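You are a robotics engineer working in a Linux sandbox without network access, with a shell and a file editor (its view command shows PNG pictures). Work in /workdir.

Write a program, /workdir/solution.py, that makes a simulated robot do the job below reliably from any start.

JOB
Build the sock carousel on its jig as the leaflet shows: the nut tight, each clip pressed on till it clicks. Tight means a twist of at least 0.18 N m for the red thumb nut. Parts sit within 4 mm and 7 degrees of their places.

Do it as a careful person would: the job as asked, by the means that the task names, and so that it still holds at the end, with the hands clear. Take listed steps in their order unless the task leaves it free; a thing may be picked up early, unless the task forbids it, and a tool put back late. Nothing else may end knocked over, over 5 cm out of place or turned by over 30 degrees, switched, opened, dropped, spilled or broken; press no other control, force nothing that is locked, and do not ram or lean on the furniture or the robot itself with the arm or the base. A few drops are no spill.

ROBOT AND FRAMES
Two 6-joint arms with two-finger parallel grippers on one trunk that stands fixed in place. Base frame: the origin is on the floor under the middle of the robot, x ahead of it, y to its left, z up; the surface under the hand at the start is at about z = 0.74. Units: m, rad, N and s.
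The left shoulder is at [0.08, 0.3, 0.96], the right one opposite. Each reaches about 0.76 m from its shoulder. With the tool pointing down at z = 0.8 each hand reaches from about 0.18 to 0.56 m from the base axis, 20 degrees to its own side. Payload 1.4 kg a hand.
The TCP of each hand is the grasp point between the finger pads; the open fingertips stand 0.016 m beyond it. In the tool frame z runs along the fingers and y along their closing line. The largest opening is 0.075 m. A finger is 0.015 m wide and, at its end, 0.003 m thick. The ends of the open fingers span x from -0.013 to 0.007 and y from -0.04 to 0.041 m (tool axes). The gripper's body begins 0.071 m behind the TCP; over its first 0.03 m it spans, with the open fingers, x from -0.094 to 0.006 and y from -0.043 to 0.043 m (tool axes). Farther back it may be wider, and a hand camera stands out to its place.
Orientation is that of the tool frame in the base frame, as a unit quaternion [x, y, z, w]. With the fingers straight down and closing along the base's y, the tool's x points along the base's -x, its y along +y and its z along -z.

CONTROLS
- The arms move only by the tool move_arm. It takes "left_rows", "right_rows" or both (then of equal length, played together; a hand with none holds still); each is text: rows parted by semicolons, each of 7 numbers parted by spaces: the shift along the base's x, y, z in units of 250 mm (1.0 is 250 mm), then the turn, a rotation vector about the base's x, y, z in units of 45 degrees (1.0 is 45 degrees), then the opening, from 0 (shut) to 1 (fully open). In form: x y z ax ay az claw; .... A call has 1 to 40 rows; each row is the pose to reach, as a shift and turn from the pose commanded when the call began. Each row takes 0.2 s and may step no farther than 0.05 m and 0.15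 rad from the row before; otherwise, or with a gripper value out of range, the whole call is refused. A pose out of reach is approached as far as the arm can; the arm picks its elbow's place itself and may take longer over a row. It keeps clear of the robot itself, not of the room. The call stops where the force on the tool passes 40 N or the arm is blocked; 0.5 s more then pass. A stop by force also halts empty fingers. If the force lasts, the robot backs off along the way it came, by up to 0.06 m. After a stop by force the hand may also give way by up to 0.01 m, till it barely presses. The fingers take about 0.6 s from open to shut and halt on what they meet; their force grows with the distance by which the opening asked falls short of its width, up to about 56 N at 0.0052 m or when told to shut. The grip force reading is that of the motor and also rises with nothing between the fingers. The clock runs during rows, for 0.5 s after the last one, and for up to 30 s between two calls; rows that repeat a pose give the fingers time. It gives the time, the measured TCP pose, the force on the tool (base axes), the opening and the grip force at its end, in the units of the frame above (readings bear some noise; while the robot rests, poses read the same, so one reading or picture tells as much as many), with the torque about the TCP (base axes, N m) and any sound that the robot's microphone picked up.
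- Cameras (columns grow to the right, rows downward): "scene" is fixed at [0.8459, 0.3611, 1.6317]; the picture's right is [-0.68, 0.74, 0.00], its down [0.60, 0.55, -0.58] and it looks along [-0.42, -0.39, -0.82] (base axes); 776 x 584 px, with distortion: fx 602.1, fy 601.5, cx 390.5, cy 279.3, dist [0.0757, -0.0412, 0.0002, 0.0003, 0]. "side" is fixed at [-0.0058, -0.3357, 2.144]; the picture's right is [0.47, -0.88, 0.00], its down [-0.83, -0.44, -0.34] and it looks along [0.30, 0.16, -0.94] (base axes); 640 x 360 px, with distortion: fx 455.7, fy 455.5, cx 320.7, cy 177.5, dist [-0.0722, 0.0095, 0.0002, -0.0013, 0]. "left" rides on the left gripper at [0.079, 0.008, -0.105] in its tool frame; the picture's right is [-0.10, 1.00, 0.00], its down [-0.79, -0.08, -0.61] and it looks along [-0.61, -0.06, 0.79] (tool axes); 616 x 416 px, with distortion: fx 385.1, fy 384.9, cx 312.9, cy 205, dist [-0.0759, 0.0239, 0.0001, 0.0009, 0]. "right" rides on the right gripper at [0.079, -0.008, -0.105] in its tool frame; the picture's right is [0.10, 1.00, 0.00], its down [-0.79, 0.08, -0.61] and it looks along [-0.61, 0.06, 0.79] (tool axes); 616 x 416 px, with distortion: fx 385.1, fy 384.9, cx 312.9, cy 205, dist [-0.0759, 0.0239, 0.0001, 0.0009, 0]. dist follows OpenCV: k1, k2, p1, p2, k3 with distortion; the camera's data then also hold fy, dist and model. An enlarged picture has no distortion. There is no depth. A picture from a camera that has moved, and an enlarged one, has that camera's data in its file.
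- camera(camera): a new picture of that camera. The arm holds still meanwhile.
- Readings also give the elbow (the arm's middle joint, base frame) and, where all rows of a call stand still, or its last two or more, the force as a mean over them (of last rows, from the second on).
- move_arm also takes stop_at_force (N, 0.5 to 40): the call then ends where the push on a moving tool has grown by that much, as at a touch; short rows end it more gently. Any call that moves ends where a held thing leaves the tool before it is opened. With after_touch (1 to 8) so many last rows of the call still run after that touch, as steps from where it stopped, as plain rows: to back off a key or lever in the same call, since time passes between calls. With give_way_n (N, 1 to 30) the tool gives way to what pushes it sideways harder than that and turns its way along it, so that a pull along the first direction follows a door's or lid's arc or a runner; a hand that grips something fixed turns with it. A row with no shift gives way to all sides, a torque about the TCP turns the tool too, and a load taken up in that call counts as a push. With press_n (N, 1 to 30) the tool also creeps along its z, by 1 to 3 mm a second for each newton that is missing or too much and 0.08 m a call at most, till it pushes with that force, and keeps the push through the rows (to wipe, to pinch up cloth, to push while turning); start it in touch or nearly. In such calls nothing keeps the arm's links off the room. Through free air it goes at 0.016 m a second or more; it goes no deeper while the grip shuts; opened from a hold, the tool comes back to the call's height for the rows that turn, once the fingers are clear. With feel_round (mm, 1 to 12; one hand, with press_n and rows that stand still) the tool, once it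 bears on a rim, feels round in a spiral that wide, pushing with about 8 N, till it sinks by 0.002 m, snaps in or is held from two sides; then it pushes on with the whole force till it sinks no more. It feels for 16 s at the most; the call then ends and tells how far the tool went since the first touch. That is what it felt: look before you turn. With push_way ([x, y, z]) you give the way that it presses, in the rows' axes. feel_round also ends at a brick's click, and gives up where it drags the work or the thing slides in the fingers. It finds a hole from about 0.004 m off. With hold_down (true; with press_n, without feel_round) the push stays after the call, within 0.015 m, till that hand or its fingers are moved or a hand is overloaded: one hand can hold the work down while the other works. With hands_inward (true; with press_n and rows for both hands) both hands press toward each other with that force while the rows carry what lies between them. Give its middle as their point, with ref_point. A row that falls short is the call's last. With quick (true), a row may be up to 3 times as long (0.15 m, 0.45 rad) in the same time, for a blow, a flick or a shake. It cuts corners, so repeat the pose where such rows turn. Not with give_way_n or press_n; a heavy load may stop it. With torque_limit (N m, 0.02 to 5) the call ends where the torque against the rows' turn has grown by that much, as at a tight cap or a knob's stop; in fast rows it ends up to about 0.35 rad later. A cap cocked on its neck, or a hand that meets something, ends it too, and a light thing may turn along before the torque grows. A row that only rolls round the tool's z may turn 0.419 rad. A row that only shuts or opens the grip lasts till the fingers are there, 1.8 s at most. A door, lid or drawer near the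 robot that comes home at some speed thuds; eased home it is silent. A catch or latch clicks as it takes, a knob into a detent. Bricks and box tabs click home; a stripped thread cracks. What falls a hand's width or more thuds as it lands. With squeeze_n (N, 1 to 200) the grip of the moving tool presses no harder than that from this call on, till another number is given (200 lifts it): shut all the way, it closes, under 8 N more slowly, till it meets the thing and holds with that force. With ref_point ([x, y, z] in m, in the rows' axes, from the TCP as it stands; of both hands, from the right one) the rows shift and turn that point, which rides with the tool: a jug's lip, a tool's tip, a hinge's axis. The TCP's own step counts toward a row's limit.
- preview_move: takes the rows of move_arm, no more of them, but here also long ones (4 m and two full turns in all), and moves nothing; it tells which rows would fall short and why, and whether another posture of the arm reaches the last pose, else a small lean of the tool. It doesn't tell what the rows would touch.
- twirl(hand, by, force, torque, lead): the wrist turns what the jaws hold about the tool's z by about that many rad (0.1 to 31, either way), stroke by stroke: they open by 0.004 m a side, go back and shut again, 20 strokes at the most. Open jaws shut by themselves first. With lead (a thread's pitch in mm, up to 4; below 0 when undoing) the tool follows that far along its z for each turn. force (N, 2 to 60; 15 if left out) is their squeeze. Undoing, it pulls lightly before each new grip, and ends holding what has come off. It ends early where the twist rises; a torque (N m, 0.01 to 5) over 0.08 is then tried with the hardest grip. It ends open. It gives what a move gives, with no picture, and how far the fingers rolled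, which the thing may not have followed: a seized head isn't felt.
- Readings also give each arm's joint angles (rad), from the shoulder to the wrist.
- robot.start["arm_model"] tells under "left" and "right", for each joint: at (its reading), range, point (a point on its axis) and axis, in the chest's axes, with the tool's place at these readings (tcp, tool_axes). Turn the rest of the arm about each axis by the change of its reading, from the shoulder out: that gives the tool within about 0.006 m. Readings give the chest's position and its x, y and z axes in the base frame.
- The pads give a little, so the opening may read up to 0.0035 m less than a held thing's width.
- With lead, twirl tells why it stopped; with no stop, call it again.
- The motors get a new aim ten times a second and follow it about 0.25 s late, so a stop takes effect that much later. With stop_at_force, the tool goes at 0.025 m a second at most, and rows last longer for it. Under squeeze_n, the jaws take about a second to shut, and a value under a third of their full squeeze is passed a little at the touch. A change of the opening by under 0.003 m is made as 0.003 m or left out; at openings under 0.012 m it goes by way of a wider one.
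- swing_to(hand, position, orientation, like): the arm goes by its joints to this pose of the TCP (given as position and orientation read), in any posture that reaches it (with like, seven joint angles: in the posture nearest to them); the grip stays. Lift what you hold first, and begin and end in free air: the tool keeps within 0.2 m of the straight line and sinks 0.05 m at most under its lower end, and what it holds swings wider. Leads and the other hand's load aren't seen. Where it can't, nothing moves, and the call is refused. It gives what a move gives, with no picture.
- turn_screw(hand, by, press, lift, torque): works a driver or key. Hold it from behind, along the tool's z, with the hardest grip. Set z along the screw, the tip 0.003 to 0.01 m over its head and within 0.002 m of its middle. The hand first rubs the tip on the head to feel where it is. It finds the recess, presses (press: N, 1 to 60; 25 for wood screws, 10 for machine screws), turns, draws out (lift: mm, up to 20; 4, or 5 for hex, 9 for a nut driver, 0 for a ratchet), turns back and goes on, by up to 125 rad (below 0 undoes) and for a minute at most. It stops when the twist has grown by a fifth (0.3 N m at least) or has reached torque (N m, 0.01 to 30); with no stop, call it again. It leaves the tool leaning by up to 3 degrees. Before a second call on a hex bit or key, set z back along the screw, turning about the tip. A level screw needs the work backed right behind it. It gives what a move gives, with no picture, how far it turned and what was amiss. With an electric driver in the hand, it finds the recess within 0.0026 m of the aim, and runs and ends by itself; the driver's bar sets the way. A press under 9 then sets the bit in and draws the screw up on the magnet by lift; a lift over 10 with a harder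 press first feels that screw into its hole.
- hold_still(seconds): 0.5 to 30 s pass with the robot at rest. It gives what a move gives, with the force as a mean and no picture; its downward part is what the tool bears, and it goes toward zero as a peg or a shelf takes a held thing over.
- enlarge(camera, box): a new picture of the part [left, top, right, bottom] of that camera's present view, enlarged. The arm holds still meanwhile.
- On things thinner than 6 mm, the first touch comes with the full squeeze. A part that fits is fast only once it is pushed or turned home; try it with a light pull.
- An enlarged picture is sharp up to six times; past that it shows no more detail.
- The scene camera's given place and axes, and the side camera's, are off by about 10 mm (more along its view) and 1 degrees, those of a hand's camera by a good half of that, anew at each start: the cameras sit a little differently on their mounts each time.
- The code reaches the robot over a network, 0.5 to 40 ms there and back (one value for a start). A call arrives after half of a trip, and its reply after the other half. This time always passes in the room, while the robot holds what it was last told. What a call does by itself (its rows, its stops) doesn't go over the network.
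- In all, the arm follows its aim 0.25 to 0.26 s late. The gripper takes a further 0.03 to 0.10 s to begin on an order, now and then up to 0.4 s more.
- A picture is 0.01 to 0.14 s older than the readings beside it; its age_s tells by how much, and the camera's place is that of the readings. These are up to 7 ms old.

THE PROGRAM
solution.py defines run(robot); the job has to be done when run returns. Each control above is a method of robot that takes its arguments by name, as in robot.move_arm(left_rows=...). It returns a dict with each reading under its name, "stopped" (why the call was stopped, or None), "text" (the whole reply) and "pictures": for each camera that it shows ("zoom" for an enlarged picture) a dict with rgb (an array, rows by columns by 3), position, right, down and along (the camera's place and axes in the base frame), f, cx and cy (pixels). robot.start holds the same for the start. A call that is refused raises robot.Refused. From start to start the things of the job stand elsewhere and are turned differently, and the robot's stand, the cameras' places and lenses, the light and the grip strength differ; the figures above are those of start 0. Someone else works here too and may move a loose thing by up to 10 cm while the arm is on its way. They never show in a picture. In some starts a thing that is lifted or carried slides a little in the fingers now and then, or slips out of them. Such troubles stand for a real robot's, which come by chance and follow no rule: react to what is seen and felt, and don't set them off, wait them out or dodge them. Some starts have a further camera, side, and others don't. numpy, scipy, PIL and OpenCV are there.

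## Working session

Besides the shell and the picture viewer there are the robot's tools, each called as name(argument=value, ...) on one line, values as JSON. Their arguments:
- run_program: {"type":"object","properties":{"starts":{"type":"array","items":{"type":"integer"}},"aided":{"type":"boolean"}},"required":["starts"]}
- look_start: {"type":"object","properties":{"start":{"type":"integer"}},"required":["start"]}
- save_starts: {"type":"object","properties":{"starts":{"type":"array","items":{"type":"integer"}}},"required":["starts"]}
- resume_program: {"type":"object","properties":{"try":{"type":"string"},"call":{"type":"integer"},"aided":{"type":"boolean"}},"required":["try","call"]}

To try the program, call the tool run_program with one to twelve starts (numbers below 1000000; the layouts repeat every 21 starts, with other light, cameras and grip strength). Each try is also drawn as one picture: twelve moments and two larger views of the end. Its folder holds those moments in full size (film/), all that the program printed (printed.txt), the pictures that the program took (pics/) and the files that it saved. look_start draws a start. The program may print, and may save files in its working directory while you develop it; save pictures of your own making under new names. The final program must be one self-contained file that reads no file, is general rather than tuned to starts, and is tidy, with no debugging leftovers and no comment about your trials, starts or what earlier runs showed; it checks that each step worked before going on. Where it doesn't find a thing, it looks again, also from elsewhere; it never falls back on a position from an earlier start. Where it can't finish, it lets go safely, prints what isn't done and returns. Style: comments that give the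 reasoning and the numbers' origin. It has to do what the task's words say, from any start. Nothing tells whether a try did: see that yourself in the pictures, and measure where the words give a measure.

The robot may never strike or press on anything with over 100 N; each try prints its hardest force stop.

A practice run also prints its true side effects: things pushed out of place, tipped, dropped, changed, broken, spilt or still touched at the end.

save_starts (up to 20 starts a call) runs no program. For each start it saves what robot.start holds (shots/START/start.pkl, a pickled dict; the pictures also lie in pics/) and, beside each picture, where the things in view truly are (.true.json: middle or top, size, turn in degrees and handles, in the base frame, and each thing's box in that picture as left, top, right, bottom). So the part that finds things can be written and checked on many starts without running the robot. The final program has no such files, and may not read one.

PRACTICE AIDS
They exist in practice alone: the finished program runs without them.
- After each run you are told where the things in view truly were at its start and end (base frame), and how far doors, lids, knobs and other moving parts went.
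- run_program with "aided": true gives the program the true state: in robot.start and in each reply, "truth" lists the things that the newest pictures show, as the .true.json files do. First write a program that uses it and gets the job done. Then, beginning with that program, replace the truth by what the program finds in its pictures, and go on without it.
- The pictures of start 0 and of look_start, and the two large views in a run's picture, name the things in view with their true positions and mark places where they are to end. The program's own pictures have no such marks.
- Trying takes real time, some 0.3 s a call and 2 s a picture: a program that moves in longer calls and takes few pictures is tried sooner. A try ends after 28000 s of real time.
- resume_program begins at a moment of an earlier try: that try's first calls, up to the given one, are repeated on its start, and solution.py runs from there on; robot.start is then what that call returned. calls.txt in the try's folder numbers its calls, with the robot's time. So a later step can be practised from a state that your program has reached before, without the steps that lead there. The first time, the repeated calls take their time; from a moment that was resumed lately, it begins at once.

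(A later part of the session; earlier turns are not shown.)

```bash
cd /workdir && cat src/90_build.py
```

```text
# ---------------------------------------------------------------- building the carousel

class Builder(Handler):

    def vacant(self, kind, places):
        return [place for place in places if all(norm(part.place[:3, 3] - place[:3, 3]) > 8 * MM for part in self.fitted(kind))]

    def plan_aside(self, part, goals):
        """A plan to lay a part on the open table, from where it can be taken to one of the goals."""
        grasps = (False, True) if self.fumbles < 2 else (False,)
        return cheapest((self.plan_via(part, self.table_stops(part), goals, rough) for rough in grasps), 2.0)

    def plan_for(self, part, goals):
        return self.plan(part, part.place, goals) or self.plan_aside(part, goals)

    def make_room(self, kind):
        """A plan to move a loose neighbour away from a part that can't be got at."""
        pairs = [(min(solid.distance(other.middle) for solid in part.solids()), other)
                 for part in self.loose(kind) for other in self.parts if other is not part and not other.fitted]
        near = [other for distance, other in sorted(pairs, key=lambda pair: pair[0]) if distance < 50 * MM]
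        return cheapest((self.plan_aside(other, self.table_stops(other)[::5]) for other in near), np.inf)

    def fetch(self, kind, choose):
        """Takes a part in hand by the plan that choose() makes, laying it down on the way where
        the plan says so. Returns the plan that ends at its goal."""
        for _ in range(10):
            self.find(kind)
            plan = choose() or self.make_room(kind)
            if plan is None:
                self.shove(self.random.choice(self.loose(kind)))
                continue
            self.trace("plan", None, plan.part.kind.name, plan.final, plan.cost, plan.hand.name, np.array([plan.grasp.lean, plan.grasp.swivel, plan.grasp.tilt]) / DEG, plan.grasp.tool[:3, 3] / MM, plan.opening, plan.part.middle / MM, plan.goal[:3, 3] / MM)
            if self.take(plan):
                self.attempt = plan.hand, plan.goal @ plan.grasp.tool
                if plan.final:
                    return plan
                self.set_down(plan)
        raise Trouble(f"no {kind.name} could be fetched")

    def finish(self, plan, lag):
        self.let_go(plan, lag)
        plan.part.fitted, self.checked = True, False

    def look_down(self, points):
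        """A picture from above that shows the points on the jig, with its place made good on the rim."""
        view = self.close_up(points, apply(self.jig, np.vstack([circle(r, 15, n=10) for r in (60, 130)])))
        # Once the nut is tight, it and the disc also show where the hub is.
        view.pose = pose(-self.follow_hub(view, apply(self.hub, 25 * MM * Z), 10 * MM * self.tight)[1]) @ view.pose
        return view

    def views_of(self, parts):
        """Each of the fitted parts with a picture that shows it; one picture may serve for several."""
        view = None
        for part in parts:
            points = apply(part.place, part.kind.shape.corners)
            if view is None or not self.in_sight(view, points).all():
                view = self.look_down(points)
            yield part, view

    # ------------------------------------------------------------ the arms and the disc

    def slots(self):
        """The arms' places. Tightening the nut will turn the hub under them to the end of its play,
        so they are laid at that angle from the start."""
        axes = self.hub if self.tight else self.jig @ turn(Z, HUB_STOP)
        return [pose(apply(self.hub @ turn(Z, k * SLOT_TURN), PIN_RADIUS * MM * X), (axes @ turn(Z, k * SLOT_TURN))[:3, :3]) for k in range(5)]

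    def choose_arm(self):
        """The wrist can't turn every arm to every slot, so all are matched before one is taken."""
        # An arm goes on head first: the push on the pin tips it in the fingers, and its tail would land on the rim.
        slots = [slot @ turn(Y, -2.5 * DEG) for slot in self.vacant(ARM, self.slots())]
        plans = [[self.plan(arm, arm.place, [slot]) for slot in slots] for arm in self.loose(ARM)]
        costs = np.array([[plan.cost if plan else 9.0 for plan in row] for row in plans])
        # One that has come to lie on the jig is in the way of the rest.
        costs -= 10 * np.array([[self.on_jig(arm.middle)] for arm in self.loose(ARM)])
        i, j = min(zip(*linear_sum_assignment(costs)), key=lambda pair: costs[pair])
        return plans[i][j] or cheapest((self.plan_for(arm, slots) for arm in self.loose(ARM)), np.inf)

    def swung(self, view, arm):
        """An arm's slot, and its place turned about the pin so as to fit a picture best."""
        slot = min(self.slots(), key=lambda slot: norm(slot[:3, 3] - arm.place[:3, 3]))
        target = view, ARM.shape, lambda x: inv(view.pose) @ slot @ shift(*x[:2]) @ turn(Z, x[2]), self.blockers(view, [arm])
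        swing = search_edges([target], grid_of([0], np.arange(-3, 4) * MM, np.arange(-16, 16.1, 0.8) * DEG), 1.5 * MM)
        x, _, _ = fit_edges([target], [0.7 * MM, 1.5 * MM, 10 * DEG], view.reaches(arm.middle, (2, 1.5)), 3.0, swing)
        return slot, slot @ shift(*x[:2]) @ turn(Z, x[2])

    def check_arms(self, arms):
        """Measures where arms sit. One that isn't on its pin, in its slot, counts as loose again."""
        for arm, view in self.views_of(arms):
            slot, guess = self.swung(view, arm)
            arm.place, score = self.fit_part(view, ARM, guess, [3 * MM, 3 * MM, 0.1 * MM, 0.05 * DEG, 0.05 * DEG, 4 * DEG],
                                             view.reaches(arm.middle, (2.5, 2, 1.5)), [arm], True)
            off, (_, colour) = gap(slot, arm.place), self.colour_share(view, ARM, arm.place)
            self.trace("arm", view, [(ARM.shape, arm.place)], score, float(colour), untwist(inv(slot) @ arm.place)[[0, 1, 5]] / [MM, MM, DEG])
            # The hub has about 2 mm of play in the jig, and the hole 0.7 mm on its pin.
            if norm(off[:3]) > 4.5 * MM or abs(off[5]) > 6 * DEG or colour < 0.5:
                arm.fitted, arm.sharp = False, 0.0
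                self.observe(view)

    def fit_arm(self):
        plan = self.fetch(ARM, self.choose_arm)
        self.finish(plan, self.seat(plan, PIN_TOP * MM, PIN_TOP * MM))
        self.check_arms(self.fitted(ARM) if len(self.fitted(ARM)) == ARM.count else [plan.part])
        if not plan.part.fitted:
            raise Trouble("an arm doesn't sit right")

    def on_stud(self, height):
        return [self.hub @ turn(Z, a * DEG) @ shift(z=height * MM) for a in range(0, 360, 15)]

    def fit_disc(self):
        plan = self.fetch(DISC, lambda: self.plan_for(self.loose(DISC)[0], self.on_stud(HEAD_TOP)))
        entry = (STUD_TOP - HEAD_TOP) * MM
        self.finish(plan, self.seat(plan, entry, entry))

    # ------------------------------------------------------------ the nut

    def roll(self, hand, nut, grasp, start, end, sink=0.0, **options):
        """Turns the hand about the nut's axis between two angles, going down by sink."""
        shares = np.linspace(0, 1, int(abs(end - start) / 0.13) + 2)
        return hand.trace_path([nut @ shift(z=-s * sink) @ turn(Z, start + s * (end - start)) @ grasp for s in shares], **options)

    def caught(self, hand, lag):
        """Whether the thread has caught the nut, which it does at the first touch if that is within
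        about 1.5 mm. The hub then follows a small lift, and so stands still in the hand's picture.
        Also returns the lift that was commanded."""
        ring = apply(self.fitted(DISC)[0].place, np.vstack([circle(r, 4, n=90) for r in np.arange(23, 33, 0.5)]))
        box = hand.frame(ring, 3 * MM)
        before, start, raised = hand.look(box), hand.tool, np.zeros(6)
        seen, ray = apply(inv(before.pose), ring), unit(ring.mean(axis=0) - before.pose[:3, 3])
        shown = before.inside(before.pixels(seen), 20)
        for shape, place, _ in self.blockers(before, self.fitted(ARM) + self.fitted(DISC)):
            shown &= ~shape.hides(inv(place)[:3, 3], apply(inv(place), seen), 3 * MM)
        # Going away from the camera's side as well adds to what the picture shows of the lift.
        step = np.r_[unit(ray * [1, 1, 0]) * 0.7 * MM, 0, 0, 0] + lift(2 * MM)
        for k in range(6):
            moved = gap(start, hand.tool)[:3]
            if moved[2] > 2.5 * MM and norm(np.cross(moved, ray)) > 1.2 * MM:
                break
            hand.slide(step + lift(lag * (k == 0)), 5 * MM)
            raised += step + lift(lag * (k == 0))
        after, tones = hand.look(box), sample(before.tones, before.pixels(seen[shown])[:, None])
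        follows, stays = (np.abs(sample(after.tones, view.project(ring[shown])[:, None]) - tones).mean() for view in (before, after))
        self.trace("lift0", before, [])
        self.trace("lift", after, [], gap(start, hand.tool)[:3] / MM, shown.sum(), float(follows), float(stays), hand.force)
        return follows < stays, raised

    def start_nut(self, plan):
        """Sets the nut on the stud, at one spot after another, till its thread catches."""
        hand = plan.hand
        # From this height the camera, 28 degrees off the fingers, sees the stud's top under the nut.
        height = 17 * MM / np.tan(28 * DEG - plan.grasp.lean) - 6 * MM
        self.go(hand, shift(z=height + 9 * MM) @ plan.goal @ inv(hand.grip))
        for _ in range(3):
            goal, doubt = self.aim(plan, 0.0, height)
            levels, misses = [], []
            for _ in range(4):
                spot, level = likeliest(doubt, levels, misses, 1.1 * MM)
                hand.settle(pose((*spot, level + 5 * MM)) @ goal @ inv(hand.grip), 0.8 * MM, 0.01, 3)
                lag = self.touch_down(hand, shift(z=level) @ goal, 5 * MM)
                landed = gap(goal, hand.tool @ hand.grip)
                self.trace("touch", None, spot / MM, landed / ([MM] * 3 + [DEG] * 3), lag / MM, hand.force)
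                caught, raised = self.caught(hand, lag)
                if caught:
                    return hand.slide(-raised, 5 * MM)
                levels.append(landed[2])
                misses.append(landed[:2])
            hand.slide(lift(10 * MM))
        raise Trouble("the nut doesn't go on")

    def fit_nut(self):
        """Gets the nut's thread started."""
        plan = self.fetch(NUT, lambda: self.plan_for(self.loose(NUT)[0], self.on_stud(STUD_TOP)))
        hand = plan.hand
        self.start_nut(plan)
        self.roll(hand, hand.tool @ hand.grip, inv(hand.grip), 0, -FIRST_STROKE, torque_limit=0.3)
        self.trace("first", None, gap(plan.goal, hand.tool @ hand.grip) / ([MM] * 3 + [DEG] * 3), hand.force, hand.torque * 100)
        self.finish(plan, 5 * MM)
        self.turned = FIRST_STROKE

    def choose_stroke(self, nut):
        """The hand, the grasp and the angle with which the nut is turned most easily. Leaning the
        fingers lengthens the stroke where the jig is near the end of an arm's reach."""
        step, options = 5 * DEG, []
        for hand, lean in ((hand, lean * DEG) for hand in self.hands.values() for lean in range(-24, 25, 12)):
            # The nut's wheel lies in the middle of the pads, 2.5 mm behind the usual point.
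            grasp = pose(11 * MM * Z, rot(Y * lean) @ DOWN) @ pose(2.5 * MM * X - PAD)
            tools = np.array([nut @ turn(Z, -k * step) @ grasp for k in range(72)])
            efforts, entries = self.effort(hand, tools), self.effort(hand, backed(tools, HOVER))
            for count in range(10, 41, 6):
                worst = np.max([np.roll(efforts, -k) for k in range(count + 1)], axis=0) + 0.3 * entries
                first = worst.argmin()
                options.append((worst[first] + 0.25 * (40 / count - 1) + 2 * lean ** 2, hand, np.roll(tools, -first, axis=0)[:count + 1]))
        for cost, hand, tools in sorted(options, key=lambda option: option[0]):
            self.trace("stroke?", None, cost, hand.name, (len(tools) - 1) * 5, tools[0][:3, 2])
            if np.isfinite(cost) and self.room_for(hand, tools[::3], hand_balls(hand.name, 42 * MM), self.obstacles(self.fitted(NUT))) > 0:
                return hand, inv(nut) @ tools[0], (len(tools) - 1) * step
        raise Trouble("the nut can't be turned from anywhere")

    def turn_nut(self, hand, nut, grasp, stroke, idle):
        """One stroke. Returns the angle reached, and whether the nut is tight: the torque reading holds
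        the joints' friction, which the free strokes show (idle); beyond that it gets 0.28 N m, half as
        much again as is asked."""
        # The hand bears down a little, so as not to lift the hub.
        stopped = self.roll(hand, nut, grasp, 0, -stroke, 2.5 * MM, torque_limit=0.2)["stopped"]
        angle = gap(nut @ turn(Z, -stroke / 2) @ grasp, hand.tool)[5] - stroke / 2
        self.trace("stroke", None, round(self.turned / 2 / np.pi, 1), round(angle / DEG), gap(nut @ turn(Z, angle) @ grasp, hand.tool) / ([MM] * 3 + [DEG] * 3), hand.force, hand.torque * 100, round(hand.width / MM, 1))
        idle += [] if stopped else [hand.torque[2]]
        twists = []
        # Once the nut is seated, the twist grows by about 0.03 N m with each of these steps.
        while stopped and angle > -stroke - 10 * DEG and hand.width > 22 * MM and (len(twists) < 4 or max(twists[-3:]) > 0.1):
            self.roll(hand, nut, grasp, angle, angle - 3.5 * DEG, 0.2 * MM, rest=2)
            angle -= 3.5 * DEG
            twists.append(hand.torque[2] - np.median(idle))
            self.trace("twist", None, round(angle / DEG), hand.torque * 100, round(twists[-1], 2), hand.force, round(hand.width / MM, 1))
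            if np.sum(np.array(twists) > 0.28) == 2:
                return angle, True
        return angle, False

    def tighten_nut(self):
        """Turns the nut down, stroke by stroke: about six turns, over 7.5 mm."""
        (nut,), seated = self.fitted(NUT), HEAD_TOP * MM + DISC.high[2]

        def sunk(place):
            return pose((*place[:2, 3], JIG_TOP + seated + 7.5 * MM * max(1 - self.turned / (13 * np.pi), 0)), place[:3, :3])

        nut.place = sunk(nut.place)
        hand, grasp, stroke = self.choose_stroke(nut.place)
        self.attempt = hand, nut.place @ grasp
        self.reopen(hand, 42 * MM)
        self.go(hand, backed(nut.place @ grasp, HOVER))
        view = hand.zoom(apply(nut.place, NUT.shape.corners), 30 * MM)
        _, error, _ = self.follow_hub(view, nut.middle)
        if self.colour_share(view, NUT, pose(error) @ nut.place)[1] < 0.5:
            self.parts.remove(nut)
            self.last_seen = nut.middle
            raise Trouble("the nut has come off")
        angle, idle, tight = 0.0, [0.06], False
        while not tight and self.turned < 20 * np.pi:
            here = pose(error) @ sunk(nut.place)
            if angle:
                self.roll(hand, here, grasp, angle, 0)
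            hand.settle(here @ grasp, 1 * MM, 0.015, 3)
            hand.open(0)
            # Its knurled wheel measures 25 to 27 mm.
            gripped = 22 * MM < hand.width < 30 * MM
            angle, tight = self.turn_nut(hand, here, grasp, stroke, idle) if gripped else (0.0, False)
            self.turned -= angle
            hand.open(42 * MM)
            if not gripped:
                break
        hand.slide(hand.step_to(backed(hand.tool, HOVER)), 0.015)
        if not tight or self.turned < 9 * np.pi:
            raise Trouble("the nut doesn't run down to the disc")
        nut.place, self.hub, self.tight = sunk(nut.place), pose(self.hub[:3, 3], self.jig[:3, :3]) @ turn(Z, HUB_STOP), True

    # ------------------------------------------------------------ the clips

    def pegs(self, kind):
        """The places of the clips of one kind, on the arms as these sit."""
        along = INNER_PEG if kind is YELLOW else OUTER_PEG
        return [arm.place @ shift(along * MM, 0, ARM_TOP * MM) for arm in self.fitted(ARM)]

    def plan_clip(self, clip, goals):
        """A lying clip is first stood up on the jig's rim, so that it can be pressed on from above.
        One that lies too awkwardly for that is first moved on the table."""
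        if clip.kind.stands(clip.place):
            return self.plan(clip, clip.place, goals) or self.plan_via(clip, self.rim_stops(clip), goals)
        plan = self.plan_via(clip, self.rim_stops(clip), goals)
        return plan if plan and plan.cost < 2 else cheapest([plan, self.plan_aside(clip, self.rim_stops(clip))], 0)

    def choose_clip(self, kind):
        """Clips near the jig go first, since each one that is fitted leaves less room there."""
        goals = [peg @ turn(Z, a) for peg in self.vacant(kind, self.pegs(kind)) for a in (0, np.pi)]
        clips = sorted(self.loose(kind), key=lambda clip: (not kind.stands(clip.place), clip is not self.last_laid, norm(clip.middle - self.jig[:3, 3])))
        return cheapest((self.plan_clip(clip, goals) for clip in clips), 4.0)

    def over_peg(self, plan):
        """Whether the clip has sunk onto its peg, rather than beside it, where a push would turn the arm."""
        hand, top = plan.hand, plan.goal[:3, 3]
        motion, error, seen = self.follow_hub(hand.zoom(np.array([top, apply(hand.tool, PAD)]), 35 * MM), top)
        plan.goal = self.ridden(motion, plan.goal)
        off = gap(pose(error) @ plan.goal, hand.tool @ hand.grip)
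        self.trace("over", None, seen, off / ([MM] * 3 + [DEG] * 3))
        # Beside the peg the socket is 9 mm off or more; on it, it stops 2.5 mm above the arm.
        return off[2] > -3.5 * MM and (norm(off[:2]) < 6 * MM or not seen)

    def press(self, plan):
        """Pushes the held clip down till it clicks, square to its arm, and eases off again. That takes
        about 15 N; from about 30 N on the clip would slide in the fingers."""
        hand = plan.hand
        start, idle = pose((hand.tool @ hand.grip)[:3, 3], plan.goal[:3, :3]), hand.force[2]
        # How far the command lies from where it would hold the clip at the start in free air.
        total = gap(start, hand.tool @ hand.grip)
        with contextlib.suppress(Trouble):
            # Stretched out, the arm gives up to 5 mm for each newton.
            while "snap" not in hand.heard and hand.force[2] - idle < 25 and total[2] > -120 * MM:
                # It also leans and drifts under the push; that is made up for step by step.
                step = gap(hand.tool @ hand.grip, start) * [0.6, 0.6, 0, 0.6, 0.6, 0.6] + lift(-6 * MM)
                total += step
                stopped = hand.slide(step, rest=1)["stopped"]
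                self.trace("push", None, gap(start, hand.tool @ hand.grip) / ([MM] * 3 + [DEG] * 3), hand.force, round(hand.width / MM, 1), hand.heard)
                if stopped:
                    return
        hand.slide(lift(gap(start, hand.tool @ hand.grip)[2]) - total, 0.015)

    def fit_clip(self, kind):
        plan = self.fetch(kind, lambda: self.choose_clip(kind))
        plan.hand.heard = ""
        for _ in range(3):
            # The peg shows under the socket from 18 mm up. The clip meets it 9.5 mm above its place,
            # and slides on freely by about 6.3 mm.
            lag = self.seat(plan, 9.5 * MM, 6.3 * MM, 18 * MM)
            if self.over_peg(plan):
                self.press(plan)
            if "snap" in plan.hand.heard:
                return self.finish(plan, lag)
            plan.hand.slide(lift(lag + 25 * MM), 0.01)
        raise Trouble(f"the {kind.name} doesn't click")

    # ------------------------------------------------------------ checking the work

    def move_arm_to(self, arm, place):
        """Notes an arm's new place, and so that of its clips."""
        for clip in self.fitted(YELLOW) + self.fitted(BLUE):
            if arm.solids()[0].distance(clip.place[:3, 3]) < 3 * MM:
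                clip.place = place @ inv(arm.place) @ clip.place
        arm.place = place

    def askew(self):
        """Measures by what angle each clamped arm is out of line. The disc hides the hub, so the arms' median stands for it."""
        for arm, view in self.views_of(self.fitted(ARM)):
            slot, place = self.swung(view, arm)
            self.trace("arm", view, [(ARM.shape, place)], untwist(inv(slot) @ place)[[0, 1, 5]] / [MM, MM, DEG])
            self.move_arm_to(arm, place)
        angles = np.array([wrap(gap(self.hub, arm.place)[5], SLOT_TURN) for arm in self.fitted(ARM)])
        self.hub = self.hub @ turn(Z, np.median(angles))
        return angles - np.median(angles)

    def straighten(self, arm, way, overrun):
        """Pushes an arm round its pin (way is 1 for anticlockwise, or -1) till it is in line with the hub,
        which first gives way to the end of its play. overrun is the angle that is allowed for all else that gives."""
        across = way * arm.place[:3, 1]
        slot = min((self.jig @ turn(Z, k * SLOT_TURN - way * HUB_STOP) @ shift(PIN_RADIUS * MM) for k in range(5)),
                   key=lambda slot: norm(slot[:3, 3] - arm.place[:3, 3]))
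        # The longest lever is between the two clips, 0.4 of the way from the arm's middle to its end.
        hand = self.begin_push(self.plan_shove(arm, hand, np.array([[*across, 3 * MM, 0]]), (12 * MM, 20 * MM), (-0.3, 0.4, 0.5))
                               for hand in self.hands.values()).hand
        start, idle, total, lag = hand.tool, hand.force, np.zeros(6), 0.0
        # Sideways, the hand stays 3 mm behind its command for each newton.
        while lag < 60 * MM and (idle - hand.force) @ across < 18:
            tips = apply(inv(slot @ turn(Z, way * overrun)) @ hand.tool, hand.balls()[:, :3])
            tips = tips[tips[:, 2] < ARM_TOP * MM]
            # Fingertips that ride up would slip over the bar.
            left = -ARM.high[1] - (way * tips[:, 1]).max() if (tips[:, 2] < 7.5 * MM).any() else 0.0
            self.trace("swing", None, left / MM, lag / MM, tips.min(axis=0, initial=1) / MM, hand.force)
            if left < 0.5 * MM:
                break
            step = 0.7 * gap(hand.tool, start)
            step[:3] += across * (np.clip(left, 2 * MM, 7 * MM) - step[:3] @ across)
            hand.slide(step, 4 * MM)
            total += step
            lag = (total - gap(start, hand.tool))[:3] @ across
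        self.move_arm_to(arm, slot)
        hand.slide(gap(start, hand.tool) - total - np.r_[across * 8 * MM, 0, 0, 0], 0.01)
        hand.settle(backed(hand.tool, HOVER), 5 * MM, 0.015, 2)

    def shows(self, view, clip):
        """Whether a picture shows a clip on its peg: by its colour or, in deep shadow, by its edges."""
        place, score = self.fit_part(view, clip.kind, clip.place, [2 * MM, 2 * MM, 0.5 * MM, 1 * DEG, 1 * DEG, 4 * DEG],
                                     view.reaches(clip.middle, (2.5, 2, 1.5)), [clip])
        _, colour = self.colour_share(view, clip.kind, place)
        self.trace("clip", view, [(clip.kind.shape, place)], score, float(colour))
        return colour > 0.35 or score > 0.35

    def check_work(self):
        """Looks the carousel over: puts right any arm that a push has turned, and notes any clip that has come off."""
        overruns = {}
        for pushes_left in range(5, -1, -1):
            angles = self.askew()
            k = np.abs(angles).argmax()
            self.trace("askew", None, angles / DEG, gap(self.jig, self.hub)[[0, 1, 5]] / [MM, MM, DEG])
            if abs(angles[k]) < 3 * DEG or not pushes_left:
                break
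            # Hub and hand give by about 3 degrees' worth. Where a push has fallen short, the next one goes that much farther.
            push = k, -np.sign(angles[k])
            overruns[push] = overruns[push] + 0.8 * abs(angles[k]) if push in overruns else 3 * DEG
            with contextlib.suppress(Trouble):
                self.straighten(self.fitted(ARM)[k], push[1], overruns[push])
        missing = self.fitted(YELLOW) + self.fitted(BLUE)
        for _ in range(2):
            missing = [clip for clip, view in self.views_of(missing) if not self.shows(view, clip)]
        for clip in missing:
            self.parts.remove(clip)
            self.last_seen = clip.middle
        self.checked = True
        if missing:
            raise Trouble("a clip has come off its peg")

    # ------------------------------------------------------------ the whole job

    def steps_left(self):
        """What remains of the leaflet's steps, in their order: each one's words and its method."""
        methods = [self.fit_arm, self.fit_disc, self.fit_nut] + [functools.partial(self.fit_clip, kind) for kind in CLIPS]
        steps = []
        for kind, method in zip(KINDS, methods):
            if missing := kind.count - len(self.fitted(kind)):
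                steps.append((f"fit {missing} x {kind.name}", method))
            if kind is NUT and not self.tight:
                steps.append(("tighten the nut", self.tighten_nut))
        # The work is checked once the nut is tight, and after each set of clips.
        if self.tight and not self.checked and all(len(self.fitted(kind)) in (0, kind.count) for kind in CLIPS):
            steps.insert(0, ("check the arms and clips", self.check_work))
        return steps

    def build(self):
        """Takes the steps one by one, and gives up after ten failures in a row."""
        troubles = 0
        while steps := self.steps_left():
            self.trace("step", None, steps[0][0])
            try:
                self.attempt = None
                self.recover()
                if not self.surveyed:
                    self.survey()
                steps[0][1]()
                troubles = 0
            except (Trouble, ValueError, self.robot.Refused) as trouble:
                self.trace("TROUBLE", None, str(trouble), trouble)
                self.shunned += [self.attempt] if self.attempt else []
                troubles += 1
                if troubles == 10:
                    raise

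    def leave(self):
        """Lets go of whatever is held, and takes the hands clear."""
        for action in [self.recover] + [functools.partial(self.travel, hand, self.PARKED) for hand in self.hands.values()]:
            with contextlib.suppress(Trouble, ValueError, self.robot.Refused):
                action()


def run(robot):
    builder = Builder(robot)
    try:
        builder.build()
    except (Trouble, Lacking, ValueError, robot.Refused) as reason:
        print("Stopped:", reason)
    builder.leave()
    for words, _ in builder.steps_left():
        print("Not done:", words)
    if not builder.steps_left():
        print("The carousel is built.")
```

```bash
cd /workdir && cat src/75_parts.py
```

```text
# ---------------------------------------------------------------- finding the parts

def colour_map(view, colour):
    """How surely each pixel has a part's colour, from 0 to 1. The limits lie midway between the
    parts' tints and those of the table and the wood, in light and in shadow."""
    light, red, yellow = view.tones.transpose(2, 0, 1)
    if colour == "green":
        return ramp(-red, 0.12, 0.26) * ramp(yellow, -0.15, -0.03)
    if colour == "blue":
        return ramp(-yellow, 0.12, 0.26) * ramp(-red, 0.08, 0.2)
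    if colour == "red":
        return ramp(red - 0.6 * yellow, 0.22, 0.4)
    if colour == "yellow":
        return ramp(yellow - 1.25 * red, 0.25, 0.42) * ramp(red, -0.12, -0.02) * ramp(yellow, 0.3, 0.45)
    return ramp(-np.hypot(red, yellow), -0.3, -0.2) * ramp(light, 4.3, 4.7)


def silhouette(view, shape, place, grow=0):
    mask = np.zeros(view.rgb.shape[:2], np.uint8)
    for piece in shape.pieces:
        seen = apply(inv(view.pose) @ place, piece)
        if seen[:, 2].min() > 0.005:
            cv2.fillConvexPoly(mask, cv2.convexHull(np.clip(view.pixels(seen), -3e4, 3e4).round().astype(np.int32)), 1)
    return cv2.dilate(mask, np.ones((2 * grow + 1, 2 * grow + 1), np.uint8)) > 0


def level_moves(kind, place):
    """A lattice of small shifts and turns of a part on a level top, in the part's own axes."""
    steps = np.arange(-9, 9.1, 1.5) * MM
    if kind.round or kind.stands(place):
        return grid_of(steps, steps, *[[0]] * 4) @ both(place)
    yaws = np.arange(-4, 5) * 2 * MM / (kind.high - kind.middle).max()
    along = rot(Z * heading(place[:3, :3] @ kind.length))
    return grid_of(np.arange(-13.5, 14, 1.5) * MM, steps[1:-1], [0], [0], [0], yaws) @ both(along.T @ place[:3, :3])


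class Finder(Cell):
    """Keeps the list of parts in step with what the pictures show."""

    def on_jig(self, spots):
        return (spots[..., 2] > JIG_TOP - 20 * MM) & (np.linalg.norm((spots - self.jig[:3, 3])[..., :2], axis=-1) < 0.135)

    def support(self, spots, inset=0.0):
        """The height of what a thing lies on, at a spot or many."""
        on_board = np.all(np.abs(apply(inv(self.board), spots)[..., :2]) < BOARD.corners.max(axis=0)[:2] - inset, axis=-1)
        return np.where(self.on_jig(spots), JIG_TOP, TABLE + BOARD_TOP * MM * on_board)

    def uneven(self, spot):
        """Whether a part with its middle here could lean on the board's edge, on a peg or on an arm."""
        x, y, _ = apply(inv(self.board), spot)
        return abs(x) < 0.175 and abs(y) < 0.094 or self.on_jig(spot)

    def screens(self, view):
        """The big things that may hide a part from a camera, in the room's frame; the jig comes first."""
        things = [(RIM, self.jig), (STAND, self.jig), (LEAFLET, self.leaflet), (SHELF, np.eye(4))]
        if view.camera in SIDE:
            things.append((hand_shape(view.opening), view.pose @ inv(self.calibration.mount(view.camera))))
        return things

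    def fit_part(self, view, kind, guess, spread, schedule, without=(), roam=False):
        """Lays a part on the edges of a view. spread is given for a shift and a turn about its
        middle, in the guess's own axes. Returns its place and how well it fits, from 0 to 1."""
        centre, back, eye = guess @ pose(kind.middle), pose(-kind.middle), inv(view.pose)
        blockers = self.blockers(view, without) + [(RIM, eye @ self.jig, 1 * MM)] * int(centre[2, 3] < JIG_TOP - 20 * MM)
        target = (view, kind.shape, lambda x: eye @ centre @ twist(x) @ back, blockers)
        if roam:
            centre = centre @ twist(search_edges([target], level_moves(kind, guess), 1.5 * MM))
        if not kind.round and not kind.stands(guess):
            # The long edges tell nothing about the place along them: that is searched for.
            centre = centre @ twist(fit_edges([target], spread, schedule[:2], spacing=3.0)[0])
            centre = centre @ twist(search_edges([target], np.outer(np.arange(-14, 15) * MM, np.r_[kind.length, 0, 0, 0]), MM))
            schedule = schedule[1:]
        x, _, (score,) = fit_edges([target], spread, schedule, spacing=3.0)
        place = centre @ twist(x) @ back
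        return place, score + self.evidence(view, kind, place)

    def evidence(self, view, kind, place):
        """What the faces of a part add to the score of its edges."""
        if kind is ARM:
            # An arm's two ends differ in little else than the hole, which is darker than all round it by
            # 0.7 or more; a peg's shaded side is so by 0.55 at most.
            points = apply(place, np.array([(x, y, ARM_TOP) for x, y in ((0, 0), (6, 0), (-6, 0), (0, 5.3), (0, -5.3))]) * MM)
            if place[2, 2] < 0.8 or not self.in_sight(view, points, 2).all():
                return 0.0
            light = sample(view.tones, view.project(points)[:, None])[:, 0, 0]
            return 0.2 * float(ramp(light[1:].min() - light[0], 0.45, 0.75)) - 0.1
        total, eye = 0.0, unit(apply(inv(place), view.pose[:3, 3]) - kind.middle)
        for normal, across, sign in ((X, Y, -1), (Y, X, 1)) if kind in CLIPS else ():
            # A clip's flat faces are plain, while its sides show the gap between the jaws.
            grid = grid_of(np.linspace(0.33, 0.8, 12) * kind.high[2], np.linspace(-0.5, 0.5, 9) * kind.high[0])
            points = apply(place, grid[:, :1] * Z + grid[:, 1:] * across + np.sign(eye @ normal) * normal * 0.88 * kind.high[0])
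            rows = self.in_sight(view, points, 2).reshape(12, 9).all(axis=1)
            if rows.sum() > 3:
                tones = sample(view.tones, view.project(points).reshape(12, 9, 2)[rows])
                busy = ramp(np.median(np.linalg.norm(np.ptp(tones, axis=1), axis=1)), 0.12, 0.4)
                total += 0.08 * sign * (2 * busy - 1) * ramp(abs(eye @ normal), 0.25, 0.5)
        return float(total)

    def propped(self, view, kind, place):
        """The ways in which a part that looks like this may lie on or against something 12 mm high,
        as the board and the arms are: level or pitched, and nearer or farther along the line of sight."""
        middle = apply(place, kind.middle)
        ray, length = unit(middle - view.pose[:3, 3]), place[:3, :3] @ kind.length
        ground = (JIG_TOP if self.on_jig(middle) else TABLE) + apply(kind.rests[0], kind.middle)[2]
        poses = [(0, 0), (6, 0), (12, 0)] + [(rise, way * pitch) for rise, pitch in ((6, 12), (9, 24), (16, 12)) for way in (1, -1) if kind in CLIPS]
        for rise, pitch in poses:
            # Turned about this axis, its length keeps its direction in the picture.
            axis = unit(np.cross(ray, length))
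            axes = min((rot(axis * a) @ place[:3, :3] for a in np.arange(-45, 46) * DEG),
                       key=lambda axes: abs((axes @ kind.length)[2] - np.sin(pitch * DEG)))
            level = kind.levelled(pose(rotation=axes))[:3, :3]
            axes = level if kind.round else rot(np.cross(level @ kind.length, axes @ kind.length)) @ level
            yield pose(middle + ray * (ground + rise * MM - middle[2]) / min(ray[2], -0.3), axes) @ pose(-kind.middle)

    def grounded(self, view, kind, place):
        """A part's size in a picture tells its distance only to some 5 mm. This slides it along the
        line of sight to the nearest place where it touches what is under it."""
        ray, slides = unit(apply(place, kind.middle) - view.pose[:3, 3]), np.arange(-8, 14, 0.5) * MM
        points = apply(place, kind.balls[:, :3]) + slides[:, None, None] * ray
        above = (points[..., 2] - self.support(points, 2.5 * MM)).min(axis=1)
        return pose(ray * slides[np.argmin((above / (1.5 * MM)) ** 2 + (slides / (5 * MM)) ** 2)]) @ place

    def resting_spread(self, kind, place, height=1.2):
        """How far a fit may take a part from a resting place, in the part's axes."""
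        leaning = not kind.stands(place) and self.uneven(apply(place, kind.middle))
        room = np.diag([4 * MM, 4 * MM, (5 if leaning else height) * MM] + [(8 if leaning else 0.7) * DEG] * 2 + [(0.01 if kind.round else 10) * DEG]) ** 2
        return both(place.T) @ room @ both(place)

    def colour_share(self, view, kind, place, colours=None):
        """The share of a part's body that is in sight, and how much of that has its colour."""
        points = apply(place, kind.body)
        shown = self.in_sight(view, points, 3)
        colours = colour_map(view, kind.colour).astype(np.float32) if colours is None else colours
        return shown.mean(), sample(colours, view.project(points[shown])[:, None]).mean() if shown.any() else 0.0

    def settle_on(self, view, kind, spot, yaw):
        """The resting place near a spot and heading, either way round, that fits a view best."""
        fits = []
        for rest in kind.rests:
            for flip in (0,) if kind.round else (0, np.pi):
                guess = pose((*spot[:2], self.support(spot)), rot(Z * (yaw + flip))) @ rest
                fits.append(self.fit_part(view, kind, guess, self.resting_spread(kind, guess), view.reaches(spot, (4, 2.5, 1.2, 0))))
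        place, score = max(fits, key=lambda fit: fit[1])
        return self.grounded(view, kind, place) if self.uneven(spot) else place, score

    def blob_guesses(self, view, kind, colours, unknown):
        """Spots and headings at which a part's body would cover its colour best, blob by blob."""
        count, labels, stats, centres = cv2.connectedComponentsWithStats((colours > 0.5).astype(np.uint8))
        height = apply(kind.rests[0], kind.middle)[2]
        flat = apply(kind.rests[0], kind.body)
        length, width = np.ptp(apply(kind.rests[0], kind.shape.corners), axis=0)[:2] / 2
        around = np.array([(x, y * (width + 5 * MM), height) for x in np.linspace(-length, length, 8) for y in (1, -1)]
                          + [(x * (length + 4 * MM), y * width / 2, height) for x in (1, -1) for y in (-1, -0.3, 0.3, 1)])
        for k in 1 + np.argsort(-stats[1:, 4]):
            spot = view.on_level(centres[k], JIG_TOP + height)
            high = norm((spot - self.jig[:3, 3])[:2]) < 0.126
            spot = spot if high else view.on_level(centres[k], TABLE + height)
            scale = view.f / norm(spot - view.pose[:3, 3])
            if view.rays(centres[k])[2] > -0.4 or not self.on_table(spot) or stats[k, 4] < 1.1 * length * width * scale ** 2:
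                continue
            pixels = np.argwhere(labels == k)[:, ::-1]
            spots = view.on_level(pixels[self.random.integers(len(pixels), size=250)], self.support(spot) + height) - height * Z
            best, maybe = None, colours + 0.5 * unknown[int(high)]
            for yaw in [0] if kind.round else np.arange(0, 180, 5) * DEG:
                inner, outer = (view.project(spots[:, None] + p @ rot(Z * yaw).T) for p in (flat, around))
                score = sample(maybe, inner).mean(axis=1) - 0.6 * sample(colours, outer).mean(axis=1)
                if best is None or score.max() > best[0]:
                    best = score.max(), spots[score.argmax()], yaw
            if best[0] > 0.4:
                yield best[1:]

    def disc_guesses(self, view, colours):
        """The white disc hardly stands out from the table; its dark hole does."""
        cell = 1.5 * MM
        xs, ys = np.arange(-0.26, 0.4, cell), np.arange(-0.65, 0.7, cell)
        spots = apply(self.table, grid_of(xs, ys, [12 * MM])).reshape(len(xs), len(ys), 3)
        uv = np.clip(view.project(spots), -9, 9999)
        light, plain = sample(view.tones, uv)[..., 0], (sample(colours, uv) * view.inside(uv)).astype(np.float32)
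        radius = np.hypot(*np.mgrid[-16:17, -16:17]) * cell / MM

        def mean(image, inner, outer):
            ring = ((radius >= inner) & (radius < outer)).astype(np.float32)
            return cv2.filter2D(image, -1, ring / ring.sum())

        score = (mean(light, 6.5, 10.5) - mean(light, 0, 3.5)) * (mean(plain, 7, 22) > 0.85)
        for _ in range(3):
            i, j = np.unravel_index(score.argmax(), score.shape)
            if score[i, j] > 0.12 and self.in_sight(view, spots[i, j][None])[0]:
                yield spots[i, j] - 12 * MM * Z, 0.0
            score[max(i - 12, 0):i + 13, max(j - 12, 0):j + 13] = 0

    def observe(self, view):
        """Drops the loose parts that a view shows to be gone, finds anew those that it shows
        better than any view before, and adds those that are new."""
        masks = [silhouette(view, shape, place, 2) for shape, place in self.screens(view)]
        hidden = np.any(masks[2:], axis=0)
        for kind in KINDS:
            if len(self.fitted(kind)) == kind.count:
                continue
            colours = (colour_map(view, kind.colour) * ~hidden).astype(np.float32)
            # What can't be seen of a part on the table, and of one on the jig.
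            unknown = [(mask * (1 - colours)).astype(np.float32) for mask in (np.any(masks, axis=0), hidden)]
            doubted = []
            for part in self.loose(kind):
                distance = norm(part.middle - view.pose[:3, 3])
                shown, colour = self.colour_share(view, kind, part.place, colours)
                if shown > 0.5 and distance < 0.6 and (colour < 0.3 or shown ** 2 * view.f / distance > 1.1 * part.sharp):
                    self.parts.remove(part)
                    doubted.append((part, colour))
            for part in self.parts:
                if part.kind is kind:
                    colours[silhouette(view, kind.shape, part.place, 3)] = 0
            found = []
            for _ in range(3):
                guesses = self.disc_guesses(view, colours) if kind is DISC else self.blob_guesses(view, kind, colours, unknown)
                added = [part for part in (self.add_part(view, kind, colours, *guess) for guess in guesses) if part]
                for part in added:
                    colours[silhouette(view, kind.shape, part.place, 3)] = 0
                found += added
                if not added or kind.count == 1:
                    break
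            for part, colour in doubted:
                again = min(found, key=lambda p: norm(p.middle - part.middle), default=None)
                if again and norm(again.middle - part.middle) < 25 * MM:
                    found.remove(again)
                    part.place, part.sharp = again.place, again.sharp
                    self.parts[self.parts.index(again)] = part
                elif colour > 0.3 and kind is not DISC and not self.overlaps(part):
                    self.parts.append(part)
        self.trace("seen", view, [(p.kind.shape, p.place) for p in self.parts], [len(self.loose(k)) for k in KINDS])

    def overlaps(self, part):
        """Whether a part would fill the same room as a known one of its kind."""
        body = apply(part.place, part.kind.body)
        return any((solid.distance(body) < 1 * MM).mean() > 0.2 for other in self.parts if other.kind is part.kind for solid in other.solids())

    def add_part(self, view, kind, colours, spot, yaw):
        distance = norm(spot - view.pose[:3, 3])
        if distance > 0.62:
            return None
        place, score = self.settle_on(view, kind, spot, yaw)
        part = Part(kind, place)
        shown, colour = self.colour_share(view, kind, place, colours)
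        if self.overlaps(part) or shown < (0.3 if kind is ARM else 0.55) or colour < 0.55 or score < 0.25:
            return None
        part.sharp = shown ** 2 * view.f / distance
        self.parts.append(part)
        return part

    def loose(self, kind):
        held = [hand.held for hand in self.hands.values()]
        return [part for part in self.parts if part.kind is kind and not part.fitted and part not in held]

    def fitted(self, kind):
        return [part for part in self.parts if part.kind is kind and part.fitted]

    def on_table(self, spot, margin=-0.02):
        x, y, _ = apply(inv(self.table), spot)
        return -0.235 + margin < x < 0.43 - margin and abs(y) < 0.7 - margin

    def in_sight(self, view, spots, border=12):
        """Which spots a view shows, with no finger, jig, leaflet or shelf before them."""
        shown = view.inside(view.project(spots), border) & (apply(inv(view.pose), spots)[:, 2] > 0.05)
        for shape, place in self.screens(view):
            shown[shown] = ~shape.hides(apply(inv(place), view.pose[:3, 3]), apply(inv(place), spots[shown]), 1 * MM)
        return shown

    # ------------------------------------------------------------ looking about

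    def outlook(self, hand, q, opening=0.0):
        """The view, without a picture, that a hand's camera would have in a posture."""
        view = copy.copy(hand.any_view)
        view.q, view.opening, view.pose = q, opening, self.calibration.tool(hand.name, q) @ self.calibration.mount(hand.name)
        return view

    def outlooks(self, hand, aims, distances, each):
        """Views to be had from free postures in which a hand's camera looks at one of the aims."""
        postures = np.vstack([self.viewpoints(hand, aim, distances, 12 * each)[:each] for aim in aims])
        if len(postures):
            postures = postures[self.room_at(hand, postures, hand_balls(hand.name, 0), self.obstacles()) > 0.035]
        return [self.outlook(hand, q) for q in postures]

    def look_from(self, view):
        hand = self.hands[view.camera]
        self.reopen(hand, 0.0)
        self.travel(hand, view.q, 30 * MM)
        return hand.look()

    def spots(self, xs, ys):
        """Spots 2 cm apart, in a part of the table's frame, where something could lie in view."""
        spots = apply(self.table, grid_of(np.arange(*xs, 0.02), np.arange(*ys, 0.02), [6 * MM]))
        spots[np.linalg.norm((spots - self.jig[:3, 3])[:, :2], axis=1) < 0.12, 2] = JIG_TOP + 6 * MM
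        ahead, aside, _ = apply(inv(self.leaflet), spots).T
        return spots[((ahead < 0) | (np.abs(aside) > 0.22)) & ((spots[:, 0] > 0.15) | (np.abs(spots[:, 1]) > 0.44))]

    def tour(self, spots, weights=1.0):
        """Yields pictures that look down on the spots from about 0.35 m, till all are seen."""
        views = [view for hand in self.hands.values()
                 for view in self.outlooks(hand, spots[self.random.integers(len(spots), size=50)], (0.3, 0.45), 3)]
        for view in views:
            rays = spots - view.pose[:3, 3]
            distance = np.linalg.norm(rays, axis=1)
            view.shown = self.in_sight(view, spots, 25) & (distance < 0.56) & (-rays[:, 2] > 0.62 * distance)
        todo = np.ones(len(spots), bool)
        while views := [view for view in views if (view.shown & todo).sum() >= 5]:
            view = max(views, key=lambda v: ((v.shown & todo) * weights).sum() / (2 + np.abs(v.q - self.hands[v.camera].q).max()))
            yield self.look_from(view)
            todo &= ~view.shown

    def close_up(self, points, landmarks=None):
        """A picture from above, and from near by, that shows as many of the points as can be."""
        middle = points.mean(axis=0)
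        views = [view for hand in self.hands.values() for view in self.outlooks(hand, [middle], (0.2, 0.42), 60)]
        if not views:
            raise Trouble("a place can't be looked at")

        def worth(view):
            ray = middle - view.pose[:3, 3]
            return (8 * self.in_sight(view, points).mean() + (landmarks is not None and self.in_sight(view, landmarks).mean())
                    - 3 * unit(ray)[2] - 2 * norm(ray) - 0.2 * np.abs(view.q - self.hands[view.camera].q).max())

        return self.look_from(max(views, key=worth))

    def survey(self):
        """Calibrates both arms on the jig, and finds all that lies round it."""
        self.locate_jig()
        views = []
        for hand in sorted(self.hands.values(), key=lambda hand: norm(arm_base(hand.name) - self.jig[:3, 3])):
            views += self.calibrate(hand)
            self.travel(hand, self.PARKED)
        fixed = self.fixed_views()
        for view in fixed:
            self.sight_jig(view)
        for view in fixed + views:
            view.pose = self.calibration.camera(view)
        self.leaflet, a = find_leaflet(fixed, self.jig[:3, 3])
        self.place_board(fixed + views[::2])
        views = list(self.tour(self.spots((-0.23, 0.32), (-0.48, 0.57))))
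        self.place_board(fixed + [view for view in views if self.in_sight(view, apply(self.board, BOARD.corners)).mean() > 0.4])
        self.trace("fixed", fixed[0], [(LEAFLET, self.leaflet), (BOARD, self.board), (RIM, self.jig)], a, self.jig[:3, 3] / MM, (inv(self.table) @ self.board)[:2, 3] / MM)
        while views:
            self.observe(views.pop(0))
        self.hub, self.surveyed = self.jig, True

    def place_board(self, views):
        """The board lies square to the table, and so tells how that is turned."""
        self.board, _ = find_board(views, self.jig[:3, 3])
        self.table = pose((*self.jig[:2, 3], TABLE), self.board[:3, :3])

    def search(self, kind, radius, wanted):
        """Looks about, first round the place where a part was last seen, till that many of its kind are known."""
        spots = self.spots((-0.23, 0.43), (-0.68, 0.69))
        distances = np.linalg.norm((spots - self.last_seen)[:, :2], axis=1)
        near = distances < max(radius, np.sort(distances)[50])
        views = self.tour(spots[near], 0.02 + np.exp(-(distances[near] / 0.15) ** 2))
        while sum(part.kind is kind for part in self.parts) < wanted and (view := next(views, None)):
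            self.observe(view)

    def find(self, kind):
        for _ in range(3):
            if not self.loose(kind):
                self.search(kind, np.inf, len(self.fitted(kind)) + 1)
        if not self.loose(kind):
            raise Lacking(f"no further {kind.name} is to be found")
```

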